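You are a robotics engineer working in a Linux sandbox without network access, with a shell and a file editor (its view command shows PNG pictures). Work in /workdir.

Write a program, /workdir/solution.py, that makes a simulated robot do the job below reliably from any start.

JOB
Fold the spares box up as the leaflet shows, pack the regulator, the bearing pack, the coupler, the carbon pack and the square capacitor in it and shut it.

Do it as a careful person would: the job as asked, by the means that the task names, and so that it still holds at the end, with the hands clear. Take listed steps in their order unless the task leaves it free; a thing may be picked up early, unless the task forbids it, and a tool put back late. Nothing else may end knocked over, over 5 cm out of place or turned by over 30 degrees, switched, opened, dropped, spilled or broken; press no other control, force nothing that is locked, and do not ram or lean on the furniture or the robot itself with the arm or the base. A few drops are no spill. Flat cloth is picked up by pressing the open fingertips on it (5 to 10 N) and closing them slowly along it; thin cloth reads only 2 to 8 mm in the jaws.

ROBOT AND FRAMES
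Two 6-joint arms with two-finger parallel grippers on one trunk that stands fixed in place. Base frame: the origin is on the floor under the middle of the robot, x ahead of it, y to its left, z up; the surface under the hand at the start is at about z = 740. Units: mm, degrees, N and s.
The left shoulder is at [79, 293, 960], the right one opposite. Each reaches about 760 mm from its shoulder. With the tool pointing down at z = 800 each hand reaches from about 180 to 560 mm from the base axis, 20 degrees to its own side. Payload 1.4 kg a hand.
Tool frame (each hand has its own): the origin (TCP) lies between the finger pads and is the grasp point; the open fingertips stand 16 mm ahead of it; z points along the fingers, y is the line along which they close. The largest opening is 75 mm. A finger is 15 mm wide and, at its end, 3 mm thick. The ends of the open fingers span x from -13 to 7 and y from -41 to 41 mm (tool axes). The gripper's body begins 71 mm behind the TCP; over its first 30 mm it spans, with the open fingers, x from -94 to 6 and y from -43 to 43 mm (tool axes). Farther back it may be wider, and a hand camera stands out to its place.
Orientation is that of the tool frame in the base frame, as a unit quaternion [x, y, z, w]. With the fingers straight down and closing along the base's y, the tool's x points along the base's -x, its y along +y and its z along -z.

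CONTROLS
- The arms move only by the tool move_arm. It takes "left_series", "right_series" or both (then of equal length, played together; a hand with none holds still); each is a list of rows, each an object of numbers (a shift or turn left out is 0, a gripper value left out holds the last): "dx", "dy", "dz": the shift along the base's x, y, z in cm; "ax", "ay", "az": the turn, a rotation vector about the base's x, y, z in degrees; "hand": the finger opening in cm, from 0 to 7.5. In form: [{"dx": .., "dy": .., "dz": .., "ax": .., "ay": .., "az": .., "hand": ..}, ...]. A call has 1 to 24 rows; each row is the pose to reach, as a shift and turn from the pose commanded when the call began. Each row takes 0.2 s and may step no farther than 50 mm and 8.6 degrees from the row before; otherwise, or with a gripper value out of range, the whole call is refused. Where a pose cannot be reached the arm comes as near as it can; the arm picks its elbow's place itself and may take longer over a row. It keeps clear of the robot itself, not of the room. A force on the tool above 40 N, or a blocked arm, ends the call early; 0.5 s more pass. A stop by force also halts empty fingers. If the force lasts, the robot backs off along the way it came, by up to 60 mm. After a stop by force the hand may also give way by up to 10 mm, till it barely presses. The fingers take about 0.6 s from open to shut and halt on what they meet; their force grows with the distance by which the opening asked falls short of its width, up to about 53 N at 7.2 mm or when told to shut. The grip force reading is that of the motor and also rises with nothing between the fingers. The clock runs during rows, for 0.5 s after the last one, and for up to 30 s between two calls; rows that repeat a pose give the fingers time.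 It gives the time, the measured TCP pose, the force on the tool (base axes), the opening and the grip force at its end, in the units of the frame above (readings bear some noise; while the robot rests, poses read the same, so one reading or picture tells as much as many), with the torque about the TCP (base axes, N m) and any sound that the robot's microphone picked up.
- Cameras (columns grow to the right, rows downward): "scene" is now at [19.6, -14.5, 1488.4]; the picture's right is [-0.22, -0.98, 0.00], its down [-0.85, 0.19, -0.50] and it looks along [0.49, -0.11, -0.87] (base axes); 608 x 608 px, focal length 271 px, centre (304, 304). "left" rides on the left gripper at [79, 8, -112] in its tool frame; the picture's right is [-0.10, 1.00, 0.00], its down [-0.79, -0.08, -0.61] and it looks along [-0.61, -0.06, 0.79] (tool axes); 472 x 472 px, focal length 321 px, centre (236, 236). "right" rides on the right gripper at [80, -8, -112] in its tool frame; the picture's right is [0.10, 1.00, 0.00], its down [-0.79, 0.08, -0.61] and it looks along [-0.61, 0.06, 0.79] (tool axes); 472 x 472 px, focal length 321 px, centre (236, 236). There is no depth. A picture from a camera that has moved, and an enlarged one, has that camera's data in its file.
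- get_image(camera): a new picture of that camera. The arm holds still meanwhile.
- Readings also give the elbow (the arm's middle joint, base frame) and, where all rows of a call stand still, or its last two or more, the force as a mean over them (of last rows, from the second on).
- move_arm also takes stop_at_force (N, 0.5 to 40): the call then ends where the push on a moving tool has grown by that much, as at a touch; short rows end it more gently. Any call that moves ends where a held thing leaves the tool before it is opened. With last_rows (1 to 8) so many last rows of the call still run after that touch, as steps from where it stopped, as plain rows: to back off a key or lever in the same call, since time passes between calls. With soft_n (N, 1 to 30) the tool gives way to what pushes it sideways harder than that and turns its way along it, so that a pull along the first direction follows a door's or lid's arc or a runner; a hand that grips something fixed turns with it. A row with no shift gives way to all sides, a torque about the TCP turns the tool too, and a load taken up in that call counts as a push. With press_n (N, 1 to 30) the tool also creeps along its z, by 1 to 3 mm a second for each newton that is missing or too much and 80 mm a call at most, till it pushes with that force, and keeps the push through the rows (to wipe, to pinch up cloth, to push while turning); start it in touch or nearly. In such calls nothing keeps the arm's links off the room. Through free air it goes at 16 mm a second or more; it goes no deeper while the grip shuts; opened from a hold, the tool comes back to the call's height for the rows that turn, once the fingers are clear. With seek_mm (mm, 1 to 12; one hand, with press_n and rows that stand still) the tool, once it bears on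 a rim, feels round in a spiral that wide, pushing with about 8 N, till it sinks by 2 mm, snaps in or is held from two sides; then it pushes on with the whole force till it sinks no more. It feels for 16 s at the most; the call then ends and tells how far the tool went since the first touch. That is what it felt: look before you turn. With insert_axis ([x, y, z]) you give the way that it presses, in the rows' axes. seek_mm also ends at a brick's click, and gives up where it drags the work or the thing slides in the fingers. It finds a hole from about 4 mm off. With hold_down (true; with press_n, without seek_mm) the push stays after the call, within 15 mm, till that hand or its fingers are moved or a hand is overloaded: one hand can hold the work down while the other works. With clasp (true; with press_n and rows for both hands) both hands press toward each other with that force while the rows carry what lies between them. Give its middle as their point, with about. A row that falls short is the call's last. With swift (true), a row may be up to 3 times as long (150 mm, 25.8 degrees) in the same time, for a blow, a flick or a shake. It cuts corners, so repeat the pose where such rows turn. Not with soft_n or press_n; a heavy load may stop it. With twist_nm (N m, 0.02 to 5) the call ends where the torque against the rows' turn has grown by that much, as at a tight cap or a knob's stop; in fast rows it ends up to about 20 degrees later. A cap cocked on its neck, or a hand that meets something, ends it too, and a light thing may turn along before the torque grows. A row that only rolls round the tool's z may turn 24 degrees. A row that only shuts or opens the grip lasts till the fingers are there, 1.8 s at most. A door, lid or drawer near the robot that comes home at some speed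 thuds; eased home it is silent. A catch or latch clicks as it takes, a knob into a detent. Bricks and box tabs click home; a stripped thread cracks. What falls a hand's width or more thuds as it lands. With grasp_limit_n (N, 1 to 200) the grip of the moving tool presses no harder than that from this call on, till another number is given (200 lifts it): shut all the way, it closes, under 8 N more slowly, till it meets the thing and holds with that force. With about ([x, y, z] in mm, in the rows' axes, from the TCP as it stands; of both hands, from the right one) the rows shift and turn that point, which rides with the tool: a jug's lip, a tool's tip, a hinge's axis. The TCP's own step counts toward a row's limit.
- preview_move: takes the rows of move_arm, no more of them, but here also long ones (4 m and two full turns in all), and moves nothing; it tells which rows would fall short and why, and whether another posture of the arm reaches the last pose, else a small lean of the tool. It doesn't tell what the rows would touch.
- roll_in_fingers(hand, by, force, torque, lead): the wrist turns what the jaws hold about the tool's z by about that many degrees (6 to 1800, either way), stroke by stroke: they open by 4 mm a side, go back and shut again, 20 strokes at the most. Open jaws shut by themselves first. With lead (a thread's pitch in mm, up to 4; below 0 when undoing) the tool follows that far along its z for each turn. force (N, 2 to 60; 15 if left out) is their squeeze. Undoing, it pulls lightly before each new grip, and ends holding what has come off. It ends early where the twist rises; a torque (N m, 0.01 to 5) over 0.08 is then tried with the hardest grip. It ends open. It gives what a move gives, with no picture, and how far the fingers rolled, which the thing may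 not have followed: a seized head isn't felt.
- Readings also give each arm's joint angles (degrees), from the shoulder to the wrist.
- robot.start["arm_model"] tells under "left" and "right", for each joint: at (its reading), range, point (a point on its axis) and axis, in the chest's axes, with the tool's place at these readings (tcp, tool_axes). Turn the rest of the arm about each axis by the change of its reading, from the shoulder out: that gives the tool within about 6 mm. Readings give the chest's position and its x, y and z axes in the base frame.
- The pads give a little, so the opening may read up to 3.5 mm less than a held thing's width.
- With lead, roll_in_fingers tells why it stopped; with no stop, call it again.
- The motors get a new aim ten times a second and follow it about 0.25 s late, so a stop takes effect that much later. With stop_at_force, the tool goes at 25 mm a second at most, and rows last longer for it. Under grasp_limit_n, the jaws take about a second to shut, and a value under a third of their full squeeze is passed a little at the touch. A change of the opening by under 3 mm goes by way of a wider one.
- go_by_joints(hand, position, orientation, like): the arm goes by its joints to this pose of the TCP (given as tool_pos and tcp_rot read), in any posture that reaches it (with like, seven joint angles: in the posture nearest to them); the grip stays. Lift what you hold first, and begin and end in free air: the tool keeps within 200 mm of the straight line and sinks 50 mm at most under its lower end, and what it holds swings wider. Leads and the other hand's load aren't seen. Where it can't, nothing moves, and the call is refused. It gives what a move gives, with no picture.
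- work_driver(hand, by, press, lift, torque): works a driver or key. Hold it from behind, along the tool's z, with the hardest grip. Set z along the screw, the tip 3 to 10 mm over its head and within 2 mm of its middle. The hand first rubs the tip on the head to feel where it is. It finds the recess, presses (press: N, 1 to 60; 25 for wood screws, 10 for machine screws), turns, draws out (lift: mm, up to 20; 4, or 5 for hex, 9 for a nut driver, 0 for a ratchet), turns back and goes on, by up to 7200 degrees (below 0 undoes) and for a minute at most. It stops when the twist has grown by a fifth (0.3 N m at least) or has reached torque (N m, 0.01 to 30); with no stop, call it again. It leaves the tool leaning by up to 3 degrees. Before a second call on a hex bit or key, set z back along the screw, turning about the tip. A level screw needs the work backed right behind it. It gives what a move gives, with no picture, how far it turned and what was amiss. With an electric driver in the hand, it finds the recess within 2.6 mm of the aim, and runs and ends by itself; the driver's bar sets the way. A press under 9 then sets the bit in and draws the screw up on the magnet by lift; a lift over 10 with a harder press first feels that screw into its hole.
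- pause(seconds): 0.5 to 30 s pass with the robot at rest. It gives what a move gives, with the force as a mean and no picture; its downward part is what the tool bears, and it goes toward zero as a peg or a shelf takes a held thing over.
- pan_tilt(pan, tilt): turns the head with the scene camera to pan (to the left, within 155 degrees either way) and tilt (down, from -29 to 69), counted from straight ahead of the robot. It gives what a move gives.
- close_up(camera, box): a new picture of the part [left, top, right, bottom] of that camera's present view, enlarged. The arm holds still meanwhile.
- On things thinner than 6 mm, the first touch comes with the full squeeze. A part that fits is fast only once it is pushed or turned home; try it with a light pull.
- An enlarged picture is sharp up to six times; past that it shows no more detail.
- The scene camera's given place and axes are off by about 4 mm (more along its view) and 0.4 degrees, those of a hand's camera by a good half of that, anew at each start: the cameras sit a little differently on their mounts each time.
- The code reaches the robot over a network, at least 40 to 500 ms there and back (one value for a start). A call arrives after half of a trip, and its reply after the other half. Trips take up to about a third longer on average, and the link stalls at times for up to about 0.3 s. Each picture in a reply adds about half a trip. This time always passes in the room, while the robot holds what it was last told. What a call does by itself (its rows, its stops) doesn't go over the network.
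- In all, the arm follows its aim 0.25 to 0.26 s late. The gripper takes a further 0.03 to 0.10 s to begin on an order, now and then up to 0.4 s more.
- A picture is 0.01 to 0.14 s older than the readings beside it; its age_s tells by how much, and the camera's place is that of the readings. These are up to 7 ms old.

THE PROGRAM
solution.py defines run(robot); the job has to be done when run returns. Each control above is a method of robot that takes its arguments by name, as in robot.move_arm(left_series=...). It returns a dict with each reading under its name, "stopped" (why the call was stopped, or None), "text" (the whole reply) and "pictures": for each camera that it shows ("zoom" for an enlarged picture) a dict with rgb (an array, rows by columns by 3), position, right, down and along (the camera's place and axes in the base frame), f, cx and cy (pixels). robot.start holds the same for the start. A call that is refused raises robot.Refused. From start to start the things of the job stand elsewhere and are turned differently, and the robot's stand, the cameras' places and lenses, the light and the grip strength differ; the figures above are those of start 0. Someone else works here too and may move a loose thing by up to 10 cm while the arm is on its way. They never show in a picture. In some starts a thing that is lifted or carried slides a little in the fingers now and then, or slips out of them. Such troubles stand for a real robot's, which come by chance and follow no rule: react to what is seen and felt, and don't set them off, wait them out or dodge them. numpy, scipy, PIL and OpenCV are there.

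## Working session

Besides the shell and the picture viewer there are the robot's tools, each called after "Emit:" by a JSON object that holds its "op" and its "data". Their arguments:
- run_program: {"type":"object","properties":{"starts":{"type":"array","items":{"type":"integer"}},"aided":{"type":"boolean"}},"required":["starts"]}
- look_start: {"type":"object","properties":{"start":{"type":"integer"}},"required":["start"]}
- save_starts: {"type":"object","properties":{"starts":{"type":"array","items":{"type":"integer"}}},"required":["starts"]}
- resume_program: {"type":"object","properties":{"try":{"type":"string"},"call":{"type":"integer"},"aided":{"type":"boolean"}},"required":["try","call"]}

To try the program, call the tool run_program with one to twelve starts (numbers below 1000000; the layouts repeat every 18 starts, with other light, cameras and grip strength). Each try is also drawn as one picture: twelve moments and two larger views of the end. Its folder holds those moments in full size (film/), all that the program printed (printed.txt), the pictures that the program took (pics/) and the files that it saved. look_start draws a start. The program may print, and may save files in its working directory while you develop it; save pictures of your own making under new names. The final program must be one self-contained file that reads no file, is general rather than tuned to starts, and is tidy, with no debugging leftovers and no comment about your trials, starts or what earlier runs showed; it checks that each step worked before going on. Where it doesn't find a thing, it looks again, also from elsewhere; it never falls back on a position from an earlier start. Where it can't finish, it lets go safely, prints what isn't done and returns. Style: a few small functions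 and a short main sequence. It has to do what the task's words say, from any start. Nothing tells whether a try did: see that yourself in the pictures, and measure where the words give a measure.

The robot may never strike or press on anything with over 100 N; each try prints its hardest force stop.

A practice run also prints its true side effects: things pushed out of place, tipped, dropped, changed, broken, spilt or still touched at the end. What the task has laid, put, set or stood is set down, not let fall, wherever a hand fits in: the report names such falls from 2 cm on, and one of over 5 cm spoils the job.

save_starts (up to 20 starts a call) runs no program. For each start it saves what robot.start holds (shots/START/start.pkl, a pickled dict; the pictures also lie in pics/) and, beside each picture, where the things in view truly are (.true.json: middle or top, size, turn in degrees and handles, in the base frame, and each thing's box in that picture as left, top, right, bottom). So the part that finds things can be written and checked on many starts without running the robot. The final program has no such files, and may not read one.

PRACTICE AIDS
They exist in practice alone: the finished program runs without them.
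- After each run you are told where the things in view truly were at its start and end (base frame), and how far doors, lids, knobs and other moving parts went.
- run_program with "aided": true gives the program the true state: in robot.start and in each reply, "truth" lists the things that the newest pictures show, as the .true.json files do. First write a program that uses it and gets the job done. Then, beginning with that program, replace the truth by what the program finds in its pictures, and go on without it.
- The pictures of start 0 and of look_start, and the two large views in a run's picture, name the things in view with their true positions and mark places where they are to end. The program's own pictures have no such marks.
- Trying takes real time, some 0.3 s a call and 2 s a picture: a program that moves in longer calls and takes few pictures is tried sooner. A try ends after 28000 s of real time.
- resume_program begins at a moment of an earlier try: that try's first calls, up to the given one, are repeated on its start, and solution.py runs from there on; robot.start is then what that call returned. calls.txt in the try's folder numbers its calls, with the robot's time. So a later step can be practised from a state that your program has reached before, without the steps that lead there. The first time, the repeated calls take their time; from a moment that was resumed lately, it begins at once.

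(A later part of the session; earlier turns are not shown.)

```bash
cd /workdir; cat b.sh; wc -l src/*.py; cat src/k.py src/box.py src/rig.py
```

```text
cd /workdir; cat src/k.py src/box.py src/rig.py src/see.py src/plan.py src/survey.py src/fold.py src/push.py src/swing.py src/lid.py src/pack.py src/main.py src/dev.py src/e.py > solution.py; python3 tools/chk.py
  104 src/box.py
   72 src/dev.py
   12 src/e.py
  190 src/fold.py
   83 src/k.py
   93 src/lid.py
   98 src/main.py
  160 src/pack.py
  176 src/plan.py
   89 src/push.py
  175 src/rig.py
  227 src/see.py
  224 src/survey.py
  237 src/swing.py
 1940 total
import re
from collections import namedtuple
from contextlib import contextmanager, suppress
from functools import partial
from itertools import product

import cv2
import numpy as np
from scipy.spatial.distance import cdist
from scipy.spatial.transform import Rotation

HANDS = ("left", "right")
X, Y, Z = np.eye(3)
CROSS = np.cross(np.eye(3)[:, None], np.eye(3))
TABLE = 740.0
PLATE, CHEST, TRUNK = np.array([[(-70, -y, z), (x, y, 893)] for x, y, z in ((156, 410, 880), (156, 410, 780), (70, 70, 0))])
BASE = {"left": np.array([60.0, 300, 960]), "right": np.array([60.0, -300, 960])}
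SENSE = {"left": np.array([-1, 1, 1, 1, -1, -1]), "right": np.ones(6)}
ZERO = np.array([0, 0, 90, 0, 90, 0])
Q_LOW, Q_HIGH = np.array([-148, -88, -88, -88, -88, -118]), np.array([148, 118, 85, 88, 88, 118])
LINKS = np.array([[20, 0, 0], [0, 0, 264], [245, 0, 60], [74, 0, 0], [0, 0, 0], [182.3, 0, -44]])
AXES = np.array([Z, Y, Y, Y, -Z, X])
FLANGE = np.array([[0, 0, 1], [0, 1, 0], [-1, 0, 0.0]])


def unit(v):
    return v / np.linalg.norm(v, axis=-1, keepdims=True)


def rot(axis, degrees):
    """Rotation matrices about one axis, for one angle or an array of them."""
    k, t = axis @ CROSS, np.radians(degrees)[..., None, None]
    return np.eye(3) + np.sin(t) * k + (1 - np.cos(t)) * (k @ k)


def polar(radius, degrees):
    return radius * rot(Z, degrees)[..., :2, 0]


def heading(v):
    return np.degrees(np.arctan2(v[..., 1], v[..., 0]))


def best(found):
    return max(found, key=lambda one: one.score)


def rotvec(R):
    return Rotation.from_matrix(R).as_rotvec(degrees=True)


def turn(v):
    return Rotation.from_rotvec(v, degrees=True).as_matrix()


def forward(side, q):
    """Fingertip position, tool axes, joint points and joint axes for joint angles (..., 6)."""
    p, R = np.broadcast_to(BASE[side], q.shape[:-1] + (3,)), np.eye(3)
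    points, axes = [], []
    for i in range(6):
        R = R @ rot(AXES[i], q[..., i])
        points.append(p)
        axes.append(R @ AXES[i])
        p = p + R @ LINKS[i]
    return p, R @ FLANGE, np.stack(points, -2), np.stack(axes, -2)


def inverse(side, p, R):
    """Joint angles for fingertip poses, and how many degrees they stay inside the limits."""
    R = R @ FLANGE.T
    w = p - R @ LINKS[5] - BASE[side]
    pan = np.degrees(np.arctan2(w[..., 1], w[..., 0]))
    M = rot(Z, -pan) @ R
    pitch = np.arctan2(-M[..., 2, 0], M[..., 0, 0])
    a = np.hypot(w[..., 0], w[..., 1]) - LINKS[0, 0] - LINKS[3, 0] * np.cos(pitch)
    b = w[..., 2] + LINKS[3, 0] * np.sin(pitch)
    upper, fore, span = LINKS[1, 2], np.linalg.norm(LINKS[2]), np.hypot(a, b)
    bend = np.arccos(np.clip((span**2 - upper**2 - fore**2) / (2 * upper * fore), -1, 1))
    shoulder = np.arctan2(a, b) - np.arctan2(fore * np.sin(bend), upper + fore * np.cos(bend))
    elbow = bend - np.arctan2(LINKS[2, 0], LINKS[2, 2])
    q = np.degrees(np.stack([np.radians(pan), shoulder, elbow, pitch - shoulder - elbow,
                             -np.arcsin(np.clip(M[..., 1, 0], -1, 1)), np.arctan2(-M[..., 1, 2], M[..., 1, 1])], -1))
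    return q, np.minimum(np.minimum(q - Q_LOW, Q_HIGH - q).min(-1), (upper + fore - span - 5) / 2)


def span(x0, x1, y0, y1):
    return [(x0, y0), (x1, y0), (x1, y1), (x0, y1)]


def both_halves(half):
    return half + [(-x, y) for x, y in half[::-1]]


# The flat blank, x to its right side and y to the lid: panel, parent, way out of the parent, crease, outline.
CARD = 3.0
PANELS = {
    "floor": (None, Y, 0, span(-91.5, 91.5, -81.5, 81.5)),
    "front wall": ("floor", -Y, 81.5, span(-92.5, 92.5, -129.6, -81.5)),
    "wall top": ("front wall", -Y, 129.6, span(-89.3, 89.3, -136.2, -129.6)),
    "inner wall": ("wall top", -Y, 136.2,
                   both_halves([(32, -183), (35, -186), (66, -186), (69, -183), (86, -183), (89, -136.2)])),
    "back wall": ("floor", Y, 81.5, span(-92.5, 92.5, 81.5, 129.6)),
    "lid": ("back wall", Y, 129.6, span(-86.5, 86.5, 129.6, 282.6)),
    "lid flap": ("lid", Y, 282.6, both_halves([(83, 282.6), (71, 324)])),
}
for _hand, _x in (("right", 1), ("left", -1)):
    for _name, _parent, _out, _crease, _outline in (
            ("side", "floor", X * _x, 91.5, span(91.5, 139.8, -78.2, 78.2)),
            ("front ear", _hand + " side", -Y, 78.2,
             [(95.3, -138.7), (128.5, -138.7), (138, -118), (138, -78.2), (95, -78.2)]),
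            ("back ear", _hand + " side", Y, 78.2, [(95, 78.2), (138, 78.2), (138, 114), (128, 134), (95, 134)]),
            ("lid wing", "lid", X * _x, 86.5, [(86.5, 136), (95, 138), (102.5, 143), (110, 150.5), (119, 163.5),
                                               (127.4, 180), (127.4, 261.5), (86.5, 278)])):
        PANELS[f"{_hand} {_name}"] = (_parent, _out, _crease, [(x * _x, y) for x, y in _outline[::_x]])
NAMES = list(PANELS)
SIDES, EARS, WINGS = ([name for name in NAMES if kind in name] for kind in ("side", "ear", "wing"))
TRAY = [name for name in NAMES if "lid" not in name]
FRONT = {"front wall": 90, "wall top": 81, "inner wall": 98, **{name: 90 for name in SIDES + EARS if "back" not in name}}
SLOTS = [span(32, 68.5, -78.2, -73), span(-68.5, -32, -78.2, -73)]

# The estimated state: the box's place and turn, its crease angles, how far each shoulder and the head's camera
# are shifted and turned, and how far each joint is from its reading.
PLACE = [0, 1, 2]
ANGLE = {name: 2 + i for i, name in enumerate(NAMES) if i}
BOX = PLACE + list(ANGLE.values())
MOUNT = {name: list(range(17 + 6 * i, 23 + 6 * i)) for i, name in enumerate(HANDS + ("scene",))}
ERROR = {side: list(range(35 + 6 * i, 41 + 6 * i)) for i, side in enumerate(HANDS)}
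FIRST_STATE = np.r_[np.zeros(17), [0, 0, 0, 0, -0.9, 0] * 2, np.zeros(6), [0, 0.5, 0.3, 0, 0, 0] * 2]
FIRST_DOUBT = np.r_[6, 6, 2, np.full(14, 0.1), [10, 4, 2.5, 0.3, 0.3, 0.1] * 2, 3, 3, 4, 0.3, 0.3, 0.3, [0.4, 0.4, 0.4, 2.2, 1.8, 2] * 2]
FINE = np.r_[2, 2, 0.6, np.full(14, 2.5), np.full(18, 99), [99, 99, 99, 0.4, 0.4, 0.6] * 2]


def panel_frames(state):
    """For each panel the turn and shift that take its flat coordinates into the room."""
    frames = {"floor": (rot(Z, state[2]), np.array([state[0], state[1], TABLE + CARD / 2]))}
    for name in NAMES[1:]:
        parent, out, crease, _ = PANELS[name]
        R, t = frames[parent]
        fold = rot(CROSS[2] @ out, state[ANGLE[name]])
        frames[name] = R @ fold, t + R @ (out - fold @ out) * crease
    return frames


def outline_points(outline, step):
    """Points along a polygon and their outward normals."""
    corners = np.c_[np.array(outline, float), np.zeros(len(outline))]
    for a, b in zip(corners, np.roll(corners, -1, 0)):
        n = int(np.linalg.norm(b - a) / step)
        for k in range(n):
            yield a + (b - a) * (k + 0.5) / n, unit(np.cross(b - a, Z))


def draw_blank():
    """A map of the flat blank at 2 cells a mm that holds each panel's number, and -1 beside the card."""
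    cells = np.full((1400, 1400), -1, np.int32)
    for i, outline in [(i, PANELS[name][3]) for i, name in enumerate(NAMES)] + [(-1, slot) for slot in SLOTS]:
        cv2.fillPoly(cells, [np.round(np.array(outline) * 2 + 700).astype(np.int32)], i)
    return cells


BLANK = draw_blank()


def panel_at(flat):
    cell = np.clip(np.round(flat[..., :2] * 2 + 700), 0, 1399).astype(int)
    return BLANK[cell[..., 1], cell[..., 0]]


RIM = [(i, p, n) for i, name in enumerate(NAMES) for p, n in outline_points(PANELS[name][3], 4.5)]
RIM += [(0, p, -n) for slot in SLOTS for p, n in outline_points(slot, 4.5)]
RIM_PANEL, RIM_POINT, RIM_NORMAL = map(np.array, zip(*RIM))
RIM_CUT = panel_at(RIM_POINT + 1.2 * RIM_NORMAL) < 0


def on_panels(state, panel, flat):
    R, t = map(np.array, zip(*panel_frames(state).values()))
    return np.einsum("nij,nj->ni", R[panel], flat) + t[panel]


def card_hits(state, eye, points):
    """For each panel, the share of the way from the eye to each point at which the sight line meets it."""
    hits = []
    for i, (R, t) in enumerate(panel_frames(state).values()):
        start, way = (eye - t) @ R, (points - eye) @ R
        share = -start[2] / (way[:, 2] + 1e-9)
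        hits.append(np.where((share > 0) & (panel_at(start + way * share[:, None]) == i), share, np.inf))
    return np.array(hits)


Step = namedtuple("Step", "tip axes width force", defaults=(np.zeros(3),))
STIFFNESS = np.radians([80, 80, 80, 10, 10, 10]) * 1000
BACKLASH = np.array([0.18, 0.1, 0, 0.11, 0.1, 0.08])


class Trouble(Exception):
    """A step did not work."""


def other(side):
    return HANDS[side == "left"]


def joint_load(side, q, force):
    """How far the soft joints must be aimed past their place for a force at the fingertips, and the share of it that they manage."""
    tip, _, points, axes = forward(side, q)
    levers = np.cross(axes, tip[..., None, :] - points)
    load = (levers * force[..., None, :]).sum(-1) / STIFFNESS
    share = 105 / np.maximum(105, np.linalg.norm((np.radians(load)[..., None] * levers).sum(-2), axis=-1))
    return load * share[..., None], share


def drag(q, way):
    """How far the joints trail their aims, for the way that each has last turned."""
    reach = np.hypot(*(forward("left", q)[2][4] - BASE["left"])[:2])
    return way * (0.35, 0.1 + reach / 275, 1.04, 1.35, 1, 0.83) + (0, -0.2, -0.3, 0.25, 0, 0)


class Arm:
    """What one arm reads and what it was last told."""

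    def __init__(self, side, reply):
        self.side, self.way, self.camera_shift = side, np.zeros(6), np.zeros(3)
        self.read(reply)
        self.width = self.jaws = self.opening
        self.relax()

    def read(self, reply):
        self.axes = Rotation.from_quat(reply[self.side + "_tcp_rot"]).as_matrix()
        self.tcp = np.array(reply[self.side + "_tool_pos"])
        motors = inverse(self.side, self.tcp + 16 * self.axes[:, 2], self.axes)[0]
        self.q = self.expected = motors + self.play(motors)
        self.opening, self.grip = reply[self.side + "_width"], reply[self.side + "_gripper_force"]
        self.force, self.moment = np.array(reply[self.side + "_ft_force"]), np.array(reply[self.side + "_moment"])

    def play(self, q):
        """How far the links hang and trail behind their motors."""
        return 0.85 * np.cos(np.radians(q[1:4].sum())) * np.eye(6)[3] - BACKLASH * self.way

    def relax(self):
        self.goal, self.load, self.told, self.aim = self.q, np.zeros(6), self.q, (self.tcp, self.axes)

    def aims(self, goal, load, width, count):
        """Joint aims and openings on the way to a goal, each set ahead by the friction and the load."""
        for share in np.arange(1, count + 1) / count:
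            q = self.goal + (goal - self.goal) * share
            self.way, self.expected = np.clip(self.way + (q - self.expected) / 0.15, -1, 1), q
            told = q - self.play(q) + drag(q, self.way) + self.load + (load - self.load) * share
            yield np.clip(told, Q_LOW + 0.5, Q_HIGH - 0.5), self.width + (width - self.width) * share
        self.goal, self.load, self.width = goal, load, width

    def bridged(self, aims):
        """The aims, with more put in where a row would be too long."""
        return [(q, width) for start, (end, width) in zip([self.told] + [q for q, _ in aims], aims)
                for q in np.linspace(start, end, rows_between(self.side, start, end, 44, 8) + 1)[1:]]

    def rows(self, aims):
        """Rows for move_arm."""
        rows, (start, start_axes) = [], self.aim
        for self.told, width in aims:
            tip, axes = forward(self.side, self.told)[:2]
            self.aim = tip - 16 * axes[:, 2], axes
            self.jaws = np.clip(width, 0, 75) if abs(width - self.jaws) > 3.1 or width >= 75 else self.jaws
            values = *(self.aim[0] - start) / 10, *rotvec(axes @ start_axes.T), self.jaws / 10
            rows.append(dict(zip(("dx", "dy", "dz", "ax", "ay", "az", "hand"), map(float, values))))
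        return rows


def rows_between(side, a, b, mm, degrees):
    tip, axes = forward(side, np.array([a, b]))[:2]
    angle = max(np.linalg.norm(rotvec(axes[1] @ axes[0].T)), np.abs(a - b).max())
    return int(max(np.linalg.norm(tip[1] - tip[0]) / mm, angle / degrees)) + 1


def true_pose(state, side, q):
    tip, axes = forward(side, q + state[ERROR[side]])[:2]
    shift, R = state[MOUNT[side][:3]], turn(state[MOUNT[side][3:]])
    return R @ (tip - BASE[side]) + BASE[side] + shift, R @ axes


def readings_for(state, side, step):
    shift, R = state[MOUNT[side][:3]], turn(state[MOUNT[side][3:]])
    return inverse(side, R.T @ (step.tip - BASE[side] - shift) + BASE[side], R.T @ step.axes)[0] - state[ERROR[side]]


class Rig:
    """The robot, and what is known of it and of the box."""

    def __init__(self, robot):
        self.robot = robot
        self.arms = {side: Arm(side, robot.start) for side in HANDS}
        self.state, self.spread = FIRST_STATE.copy(), np.diag(FIRST_DOUBT**2)
        self.room, self.packed, self.clicks, self.setbacks = None, [], 0, 0

    def doubt(self, index, by):
        self.spread[index, index] += np.square(by)

    def joints(self, side):
        return inverse(side, *self.tool(side)[:2])[0]

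    def tool(self, side):
        return Step(*true_pose(self.state, side, self.arms[side].q), self.arms[side].opening)

    def read(self, reply):
        self.clicks += str(reply.get("heard")).count("click")
        for arm in self.arms.values():
            arm.read(reply)

    def send(self, side, aims, grip):
        """Play joint aims. Where card slips from the jaws the robot goes slack: then both arms take up their aims again."""
        arm, mate = self.arms[side], self.arms[other(side)]
        while aims:
            aims, held = arm.bridged(aims), [(mate.told, mate.width)]
            reply = self.robot.move_arm(**{side + "_series": arm.rows(aims[:24])}, grasp_limit_n=grip)
            self.read(reply)
            stop = reply["stopped"] or ""
            if "left the tool" in stop:
                note(self, "LEFT TOOL")
                for each in (arm, mate):
                    each.told, each.aim = each.q, (each.tcp, each.axes)
                self.send(mate.side, held, 200)
            elif stop or "out of reach" in reply["text"]:
                self.recover(side, bool(stop))
                raise Trouble(f"the {side} arm was stopped: {stop or reply['text'].split('as the arm can')[1][:100]}")
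            aims = aims[int(re.search(r"row (\d+)|$", stop)[1] or 24):]

    def recover(self, side, slack):
        """Find out what the arms are told after a call that ended early."""
        arm = self.arms[side]
        if slack:
            self.arms[other(side)].relax()
        for shift in () if slack else (10 * Z, 20 * unit(BASE[side] * Y), 20 * X, -10 * Z, 30 * Z):
            with suppress(self.robot.Refused):
                self.read(self.robot.go_by_joints(hand=side, position=(arm.tcp + shift).tolist(),
                                                  orientation=Rotation.from_matrix(arm.axes).as_quat().tolist()))
                break
        arm.relax()

    def move(self, side, steps, pace=30, grip=200, rest=0):
        """Take a hand through the steps at so many mm a row."""
        arm, aims = self.arms[side], []
        for step in steps:
            goal = readings_for(self.state, side, step)
            load = joint_load(side, goal + self.state[ERROR[side]], step.force)[0]
            count = rows_between(side, arm.goal + arm.load / 3, goal + load / 3, pace, min(7, pace / 2))
            aims += arm.aims(goal, load, step.width, count)
        self.send(side, aims + aims[-1:] * rest, grip)

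    def guide(self, side, steps, most, lift):
        """Take a hand through the steps against a load, pushing harder or less as it lags or leads."""
        force = steps[0].force
        for step in steps:
            for _ in range(3):
                force = np.minimum(force, (most, most, lift))
                force *= min(1, most / (np.linalg.norm(force) + 1e-9))
                self.move(side, [step._replace(force=force)], 10)
                tip, _, points, axes = forward(side, self.joints(side))
                levers, miss = np.cross(axes, tip - points), step.tip - tip
                force = force + np.linalg.solve(levers.T @ (levers / np.degrees(STIFFNESS)[:, None]), miss)
                if np.linalg.norm(miss) < 2.5:
                    break
        tell(self, "guide", side)
        return force
```

```bash
cd /workdir; cat src/see.py src/plan.py
```

```text
class View:
    """One picture with its camera, whose place is corrected by the estimated errors."""

    def __init__(self, rig, camera, picture):
        self.camera, self.rgb, self.f = camera, np.asarray(picture["rgb"]), picture["f"]
        self.centre = np.array([picture["cx"], picture["cy"]]) - 0.5
        self.eye = np.array(picture["position"], float)
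        self.axes = np.array([picture["right"], picture["down"], picture["along"]]).T
        if camera in HANDS:
            arm = rig.arms[camera]
            self.eye, self.axes, self.q = (self.eye - arm.tcp) @ arm.axes - 16 * Z + arm.camera_shift, arm.axes.T @ self.axes, arm.q
        self.smooth = cv2.GaussianBlur(self.rgb.astype(np.float32), (0, 0), 0.8)
        self.covered = self.hidden(rig)
        light = self.smooth.sum(2) + 20
        yellow = self.smooth @ np.float32([10, 10, -20]) / light
        self.card = np.clip(yellow - np.median((yellow - np.sign(yellow - 0.9))[self.covered == 0]), -1, 1)
        self.weigh_up(rig, np.dstack([np.log(light) / 0.12, self.card / 0.8])[::2, ::2])

    def weigh_up(self, rig, shades):
        """For every other pixel: its sight line, and how much it speaks for card there and for an edge below and beside it."""
        spots = (np.dstack(np.indices(shades.shape[:2])[::-1]) * 2 - self.centre) / self.f
        self.rays = np.dstack([spots, np.ones(shades.shape[:2])]).astype(np.float32)
        eye, axes = self.pose(rig.state)
        sight, clear = self.rays @ axes.T, self.covered[::2, ::2] == 0
        on_table = rig.room.inside_edge(eye + sight * (TABLE - eye[2]) / sight[..., 2:]) > 0 if rig.room else 1
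        self.worth = np.minimum(self.card[::2, ::2], on_table) * clear
        steps = [np.linalg.norm(shades - np.roll(shades, 1, axis), axis=2) for axis in (0, 1)]
        self.edges = [(cv2.GaussianBlur(np.minimum(step, 1.5), (0, 0), 1) - 0.3) * clear for step in steps]

    def pose(self, state):
        if self.camera == "scene":
            return self.eye + state[MOUNT["scene"][:3]], turn(state[MOUNT["scene"][3:]]) @ self.axes
        tip, axes = true_pose(state, self.camera, self.q)
        return tip + axes @ self.eye, axes @ self.axes

    def project(self, state, points):
        eye, axes = self.pose(state)
        local = (points - eye) @ axes
        return self.centre + self.f * local[..., :2] / np.maximum(local[..., 2:], 1)

    def hidden(self, rig):
        """The pixels that the robot itself may cover."""
        mask, state = np.zeros(self.rgb.shape[:2], np.uint8), rig.state
        eye, axes = self.pose(state)
        for side in HANDS:
            for centre, radius in zip(*standing(rig, side)):
                if side != self.camera and (centre - eye) @ axes[:, 2] > radius + 15:
                    ring = self.project(state, centre + (radius + 8) * SPHERE)
                    cv2.fillConvexPoly(mask, cv2.convexHull(ring.astype(np.int32)), 1)
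        if self.camera == "scene":
            plate = np.c_[span(-70, 162, -415, 415), np.full(4, 893)]
            cv2.fillConvexPoly(mask, self.project(state, plate).astype(np.int32), 1)
        else:
            tip, R, width, _ = rig.tool(self.camera)
            for solid in (FINGER + width / 2 * Y, (FINGER + width / 2 * Y) * (1, -1, 1), PALM):
                cv2.fillConvexPoly(mask, cv2.convexHull(self.project(state, tip + solid @ R.T).astype(np.int32)), 1)
        return mask


SPHERE = unit(np.array([p for p in np.ndindex(4, 4, 4)]) - 1.5)
FINGER = np.array([(x, y, z) for back, thick, z in ((-10, 6, 4), (-54, 18, -46), (-98, 30, -76)) for x in (10, back) for y in (-4, thick)])
PALM = np.array(list(product((-98, 10), (-72, 72), (-68, -100))))
FINGER_BALLS = np.array([[0, 2, -7, 7], [-8, 4, -28, 14], [-22, 8, -58, 24], [-65, 8, -72, 20]])
HAND_BALLS = np.array([[-14, 24, -102, 26], [-14, -24, -102, 26], [-74, 24, -102, 26], [-74, -24, -102, 26],
                       [-44, 0, -140, 34], [80, 0, -128, 24], [40, 0, -130, 14]])


def balls(side, q, width):
    """Centres and radii of balls that cover an arm, fingers first."""
    tip, R, points, axes = forward(side, q)
    centres = [tip + R @ (x, y * s, z) + R[..., 1] * np.asarray(width)[..., None] * s / 2
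               for x, y, z, _ in FINGER_BALLS for s in (1, -1)]
    centres += [tip + R @ ball[:3] for ball in HAND_BALLS]
    shoulder, elbow, wrist, hub = (points[..., i, :] for i in range(1, 5))
    centres += [hub, hub - 60 * axes[..., 4, :], wrist + 25 * axes[..., 3, :], wrist - 25 * axes[..., 3, :]]
    centres += [wrist + (elbow - wrist) * t for t in (0.2, 0.4, 0.6, 0.8, 1)]
    centres += [elbow + (shoulder - elbow) * t for t in (0.25, 0.5, 0.75, 1)]
    radii = np.r_[FINGER_BALLS[:, 3].repeat(2), HAND_BALLS[:, 3], 36, 38, 38, 38, 42, 45, 50, 60, 65, 50, 50, 50, 55]
    return np.stack(centres, -2), radii


def sample(image, pixels, outside):
    pixels = pixels.astype(np.float32)
    return cv2.remap(image, pixels[..., 0], pixels[..., 1], cv2.INTER_LINEAR, borderValue=outside)


def render(view, state):
    """Which panel every other pixel should show (-1 for none), and how unlike any two panels should look."""
    eye, axes = view.pose(state)
    shape, rays = view.worth.shape, view.rays.reshape(-1, 3)
    nearest, shown, faces = np.zeros(len(rays), np.float32), np.full(len(rays), -1, np.int8), []
    for i, (R, t) in enumerate(panel_frames(state).values()):
        R, t = axes.T @ R, (t - eye) @ axes
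        corners = PANELS[NAMES[i]][3] @ R.T[:2] + t
        pixels = view.centre + view.f * corners[:, :2] / np.maximum(corners[:, 2:], 5)
        inside = np.flatnonzero(cv2.fillPoly(np.zeros(shape, np.uint8), [np.int32(pixels * 4)], 1, shift=3).view(bool))
        nearness = rays.take(inside, 0) @ np.float32(R[:, 2] / (t @ R[:, 2]))
        first = nearness > nearest[inside]
        nearest[inside[first]], shown[inside[first]] = nearness[first], i
        faces.append(R[:, 2] * np.sign(t @ R[:, 2]))
    return shown.reshape(shape), np.minimum(1, cdist(*[faces + [0 * Z]] * 2))


def agreement(views, state):
    """How well some pictures show card and edges where the state has them."""
    score = 0
    for view in views:
        shown, unlike = render(view, state)
        score += view.worth[shown >= 0].sum() / 100
        for axis, edges in enumerate(view.edges):
            beside = np.roll(shown, 1, axis)
            border = np.flatnonzero(shown != beside)
            score += unlike[shown.flat[border], beside.flat[border]] @ edges.flat[border] / 10
    return score


def visible_rim(view, state):
    """The rim points in sight, each on the face that forms the outline, with its normal in the picture."""
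    eye = view.pose(state)[0]
    at = lambda shift: on_panels(state, RIM_PANEL, RIM_POINT + shift)
    middle = at(0)
    sight = unit(middle - eye)
    outward = unit(np.cross(at(np.cross(Z, RIM_NORMAL)) - middle, sight))
    outward *= np.sign(((at(RIM_NORMAL) - middle) * outward).sum(1))[:, None]
    up = ((at(Z) - middle) * outward).sum(1)[:, None]
    ahead = ((at(RIM_NORMAL) - middle) * outward).sum(1)[:, None]
    shift = CARD / 2 * np.where(RIM_CUT[:, None], np.sign(up) * Z, up * Z + ahead * RIM_NORMAL)
    point = at(shift)
    pixels = view.project(state, point)
    normal = unit(view.project(state, point + outward) - pixels + 1e-9)
    first = np.minimum(*[card_hits(state, eye, point + outward * mm).min(0) for mm in (0.7, 3.5)])
    return RIM_POINT + shift, pixels, normal, first


def match_rim(view, state, reach):
    """Pairs of a point on the card's outline and the edge found for it within so many pixels."""
    flat, pixels, normal, behind = visible_rim(view, state)
    along = np.arange(-reach - 1, reach + 1.1, 0.5)
    line = pixels[:, None] + along[:, None] * normal[:, None]
    card = np.where(sample(view.covered, line, 1) > 0, np.nan, sample(view.card, line, np.nan))
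    drop = np.nan_to_num(card[:, :-4] - card[:, 4:])
    due = np.isinf(behind) & ~np.isnan(card[:, len(along) // 2])
    found, edge = due & (drop.max(1) > 0.5), pixels + along[drop.argmax(1) + 2, None] * normal
    return RIM_PANEL[found], flat[found], edge[found], normal[found], due.sum()


def fit(views, state, prior, spread):
    """Refine a state until the card's outline lies on the edges in the pictures. Give it, its spread and the share that does."""
    weight = np.linalg.inv(spread)
    for reach in (10, 6, 4, 3):
        matches = [match_rim(view, state, reach) for view in views]
        miss = lambda s: np.concatenate([((view.project(s, on_panels(s, panel, flat)) - edge) * normal).sum(1)
                                         for view, (panel, flat, edge, normal, _) in zip(views, matches)])
        base = miss(state)
        slope = np.array([(miss(state + 0.01 * e) - base) / 0.01 for e in np.eye(len(state))]).T
        change = np.zeros(len(state))
        for scale in np.geomspace(reach, max(0.7, reach / 8), 6):
            trust = slope.T / (1 + ((base + slope @ change) / scale) ** 2) / max(3, reach) ** 2
            change = np.linalg.solve(trust @ slope + weight, weight @ (prior - state) - trust @ base)
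        state = state + change
    fitting, due = np.sum(np.abs(base + slope @ change) < 1.5), sum(match[-1] for match in matches)
    return state, np.linalg.inv(trust @ slope + weight), (fitting + 10) / (due + 10)


def scene_view(rig, points):
    """An enlarged picture from the head that holds these points."""
    pixels = rig.overview.project(rig.state, points)
    size = len(rig.overview.rgb)
    side = int(np.clip(np.ptp(pixels, axis=0).max() + 24, size / 6, size))
    left, top = np.clip((pixels.min(0) + pixels.max(0) - side) / 2, 0, size - side).astype(int).tolist()
    reply = rig.robot.close_up(camera="scene", box=[left, top, left + side, top + side])
    return View(rig, "scene", reply["pictures"]["zoom"])


def hand_view(rig, side):
    rig.doubt(ERROR[side], [0.13, 0.13, 0.13, 0.22, 0.22, 0.22])
    return View(rig, side, rig.robot.get_image(camera=side)["pictures"][side])


def search(views, guess, doubt):
    """Set the doubtful numbers of a state, one at a time and ever more finely, to what agrees best with the pictures."""
    state, wrists = guess, [i for view in views for i in ERROR.get(view.camera, [])]
    from_head = [view for view in views if view.camera == "scene"]
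    if from_head:
        state = max((placed(guess, guess[PLACE] + doubt[PLACE] * (x, y, 0)) for x, y in product(range(-3, 4), repeat=2)),
                    key=partial(agreement, from_head))
    for level, coarse in enumerate((2, 1.6, 1)):
        for i in PLACE + sorted([*ANGLE.values(), *wrists], key=lambda i: -doubt[i] / FINE[i]):
            if doubt[i] > FINE[i] * (1.5, 1, 1)[level]:
                step, angle = FINE[i] * coarse, i in ANGLE.values()
                count = int(max(1, 130 / step if angle and level == 1 and from_head else (3.5, 1.5, 0)[level] * doubt[i] / step))
                tries = state + np.outer(np.arange(-count, count + 1) * step, np.arange(len(state)) == i)
                tries = [each for each in tries if not angle or -4 < each[i] < 125 or each[i] == state[i]]
                judges = from_head if from_head and i in PLACE and level < 2 else views
                state = max(tries, key=lambda s: agreement(judges, s) - np.log1p(((s[i] - guess[i]) / doubt[i]) ** 2 / 2))
    return state


def estimate(rig, views, priors=()):
    """Update the state from some pictures, by the prior that suits them best, and tell what share of the outline fits."""
    found = [(search(views, state, np.sqrt(np.diag(spread))), state, spread) for state, spread in priors or [(rig.state, rig.spread)]]
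    state, prior, spread = max(found, key=lambda each: agreement(views, each[0]))
    state, spread, share = fit(views, state, with_angles(prior, {name: state[i] for name, i in ANGLE.items()}), spread)
    if share > 0.3:
        rig.state, rig.spread = state, spread
    judge(rig, share)
    return share


def box_view(rig):
    return scene_view(rig, on_panels(rig.state, RIM_PANEL, RIM_POINT))


def camera_shift(views):
    """How far a hand's camera is from its given place, by where some of its pictures show the open fingertips."""
    view, light = views[0], np.median([view.smooth.sum(2) for view in views], axis=0)
    across, misses = 0.04 * np.eye(3), 0
    for tip in np.array([(4.3, -39.6, 1), (4.3, 39.6, 1)]) - view.eye:
        spot = (tip @ view.axes)[:2] / (tip @ view.axes[:, 2])
        patch = cv2.getRectSubPix(light, (31, 31), tuple(view.centre + view.f * spot))
        finger = np.argwhere(largest(patch < (np.median(patch[:8]) + np.quantile(patch[-4:], 0.2)) / 2))
        top = finger[finger[:, 0] <= finger[0, 0] + 2].mean(0)[::-1] - 15
        sight = view.axes @ unit(np.r_[spot + top / view.f, 1])
        across, misses = across + np.eye(3) - np.outer(sight, sight), misses + tip - sight * (sight @ tip)
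    return np.clip(np.linalg.solve(across, misses), -4, 4)


def to_block(points, low, high):
    return np.linalg.norm(points - np.clip(points, low, high), axis=-1)


def to_robot(points):
    return np.minimum(to_block(points, *CHEST), to_block(points, *TRUNK))


def off_plate(centres, radii):
    return (to_block(centres[..., 8:-4, :], *PLATE) - np.maximum(radii[8:-4], 40)).min(-1) - 34


def freedom(rig, side, q, width, avoid=None, beside=None):
    """The least room, in mm, that an arm has at these joint angles: to the robot, the room and what it must avoid."""
    centres, radii = balls(side, q, width)
    room = np.minimum(off_plate(centres, radii), (rig.room.distance(centres[..., :-4, :]) - radii[:-4]).min(-1))
    room = np.minimum(room, 3 * (centres[..., 4:, 2] - TABLE - radii[4:] + 5).min(-1))
    for spots, size in filter(None, (avoid, beside, rig.room.things())):
        gaps = cdist(centres.reshape(-1, 3), spots) - size
        room = np.minimum(room, (gaps.min(1).reshape(centres.shape[:-1]) - radii).min(-1))
    return room


SPOTS = np.r_[RIM_POINT[::3], [(x, y, 0) for x in range(-60, 61, 30) for y in range(160, 270, 30)]]
SPOT_PANEL = np.r_[RIM_PANEL[::3], np.full(20, NAMES.index("lid"))]


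def card_spots(state, but=()):
    """The raised panels, as things to keep clear of."""
    spots = on_panels(state, SPOT_PANEL, SPOTS)
    keep = (spots[:, 2] > TABLE + 8) & ~np.isin(SPOT_PANEL, [NAMES.index(name) for name in but])
    return (spots[keep], -6) if keep.any() else None


def postures(side, steps):
    """Joint angles, their slack, the openings and the forces along a path, or along many paths at once."""
    tips, axes = (np.stack(np.broadcast_arrays(*(step[i] for step in steps)), -2 - i) for i in (0, 1))
    return *inverse(side, tips, axes), *(np.array([step[i] for step in steps], float) for i in (2, 3))


def ease(rig, side, steps, avoid=None, beside=None):
    """How easily an arm takes a path, from 0 (just so) to 20 (with room to spare)."""
    q, slack, widths, forces = postures(side, steps)
    score = np.array(np.minimum(2 * (slack.min(-1) - 2), 20))
    for room in (lambda q: off_plate(*balls(side, q + joint_load(side, q, forces)[0], widths)),
                 lambda q: np.where(forces[:, 2] < -10, rig.room.inside_edge(forward(side, q)[0]) - 25, 99),
                 lambda q: np.interp(joint_load(side, q, forces)[1], (0.5, 0.85, 1), (-4, 3, 20)),
                 lambda q: freedom(rig, side, q, widths, avoid, beside)):
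        hopeful = score >= min(-10, score.max())
        score[hopeful] = np.minimum(score[hopeful], room(q[hopeful]).min(-1))
        score[~hopeful] -= 100
    return score


def swept(side, steps, margin):
    q, _, widths, _ = postures(side, steps)
    centres, radii = balls(side, q, widths)
    return centres.reshape(-1, 3), np.tile(radii, len(steps)) + margin


# A plan's path gives, for a state of the box, the hand's steps in stages.
Plan = namedtuple("Plan", "score side path")
DISLIKE = dict(along=1.5, skew=8, lean=5, sway=3, first=1.5, last=4, x=1.5, y=2, twist=5, tilt=3, short=3)


def plans(rig, state, maker, choices, touches=(), sides=HANDS, beside=None):
    """The easiest ways, best first, to take a path: by which hand and with which of the choices."""
    table = np.array(list(product(*choices.values())), float)
    cost = np.abs(table) / (np.abs(table).max(0) + 1e-9) @ [DISLIKE.get(name, 0) for name in choices]
    cost, found = cost + rig.setbacks * np.random.default_rng(rig.setbacks).random(len(cost)) * 4, []
    for side in sides:
        steps = sum(maker(state, side, **dict(zip(choices, table.T))), [])
        scores = ease(rig, side, steps, card_spots(state, touches), beside) - (cost - cost.min())
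        found += [Plan(scores[i], side, partial(maker, side=side, **dict(zip(choices, table[i])))) for i in np.argsort(-scores)[:5]]
    return sorted(found, key=lambda plan: -plan.score)


def worst(team):
    return min(plan.score for plan in team)


def single(rig, maker, choices, touches):
    """A planner for work that takes one hand."""
    return lambda state: plans(rig, state, maker, choices, touches)[:1]


def standing(rig, side):
    return balls(side, rig.joints(side), rig.arms[side].opening)


def raised(step, by):
    return step._replace(tip=step.tip + by * Z, force=np.zeros(3))


def drawn_back(step, by):
    return step._replace(tip=step.tip - by * step.axes[..., 2], force=np.zeros(3))


def travel(rig, side, goal, grip=200):
    """Take a hand through free air to a pose, by the lowest way that is clear."""
    start, end = rig.joints(side), inverse(side, goal.tip, goal.axes)[0]
    ways, shares = [], np.r_[1:12, 11.6, 11.9, 12][:, None] / 12
    for lift, swing in product((0, 6, 12, 20, 30, 42), (0, 15, 35)):
        detour = np.array([swing * np.sign(BASE[side][1]), -lift, -lift / 4, lift / 2, 0, 0])
        q = start + (end - start) * (1 - np.cos(np.pi * shares)) / 2 + detour * np.sin(np.pi * shares)
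        q = np.clip(q, Q_LOW + 2, Q_HIGH - 2)
        poses = forward(side, q)[:2]
        room = freedom(rig, side, q, np.full(len(q), goal.width), card_spots(rig.state), standing(rig, other(side)))
        room[inverse(side, *poses)[1] < 0] = -100
        ways.append((np.sum(np.minimum(room - 25, 0) ** 2 + np.maximum(60 - room, 0) / 3) + lift + swing, poses))
    pace = np.interp(min(start[2], end[2]), (-45, -10), (22, 40))
    rig.move(side, [Step(*pose, goal.width) for pose in zip(*min(ways, key=lambda way: way[0])[1])], pace, grip)


def parked(side, pan):
    return Step(*forward(side, np.array([pan, -45, 25, 55, 0, 0]))[:2], 75)


def parking(rig, side):
    return parked(side, heading(-rig.room.edge[0]) + (45 if side == "left" else 0))._replace(width=rig.arms[side].width)


def away(rig, side):
    return np.linalg.norm(parking(rig, side).tip - rig.tool(side).tip)


def park(rig, *sides):
    """Draw arms back to where they hide least of the table."""
    for side in sides:
        if away(rig, side) > 30:
            travel(rig, side, parking(rig, side))


def approach(rig, plan):
    """Go to the head of a planned path, look from there, and give the path for what is seen."""
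    travel(rig, plan.side, plan.path(rig.state)[0][0])
    if estimate(rig, [hand_view(rig, plan.side)]) < 0.3:
        raise Trouble("the box is not where it was")
    return plan.path(rig.state)


def unsettled(rig, state, name, shove):
    """A state, and its spread after work on a flap that may have shoved the box by so many mm."""
    def doubt_of(each):
        if each in FRONT and state[ANGLE["inner wall"]] > 80:
            return 0.8
        near = name is not None and each in family(name)
        return 30 if each == name else (3, 8)[near] if abs(state[ANGLE[each]]) > 4 else (0.4, 1)[near]
    spread = rig.spread.copy()
    spread[BOX] = spread[:, BOX] = 0
    spread[BOX, BOX] = np.square([shove, shove, 0.4 * shove, *map(doubt_of, ANGLE)])
    return state, spread


def review(rig, name=None, hope=None):
    """See where the box is and whether it is folded as hoped: from where the hands have left off, and from the head."""
    views = [hand_view(rig, side) for side in HANDS if away(rig, side) > 30]
    park(rig, *HANDS)
    guesses = [rig.state] + [with_angles(rig.state, angles) for angles in [hope] if angles]
    near, far = ([unsettled(rig, guess, name, shove) for guess in guesses for shove in shoves] for shoves in ([10], [20, 45]))
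    if estimate(rig, views + [box_view(rig)], near) < 0.6 and estimate(rig, [box_view(rig)], far) < 0.4:
        raise Trouble("the box is not to be seen")
    tell(rig, "RESULT")


def withdraw(rig):
    """Let go with both hands and lift them clear."""
    for side in HANDS:
        here = rig.tool(side)
        if here.tip[2] < TABLE + 130:
            loose = here._replace(width=min(75, here.width + 14))
            ways = [[loose, raised(drawn_back(loose, back), up)] for back, up in ((0, 90), (45, 55), (80, 0), (35, 20))]
            with suppress(Trouble):
                rig.move(side, max(ways, key=lambda way: min(5, ease(rig, side, way[1:]))), 12)
```

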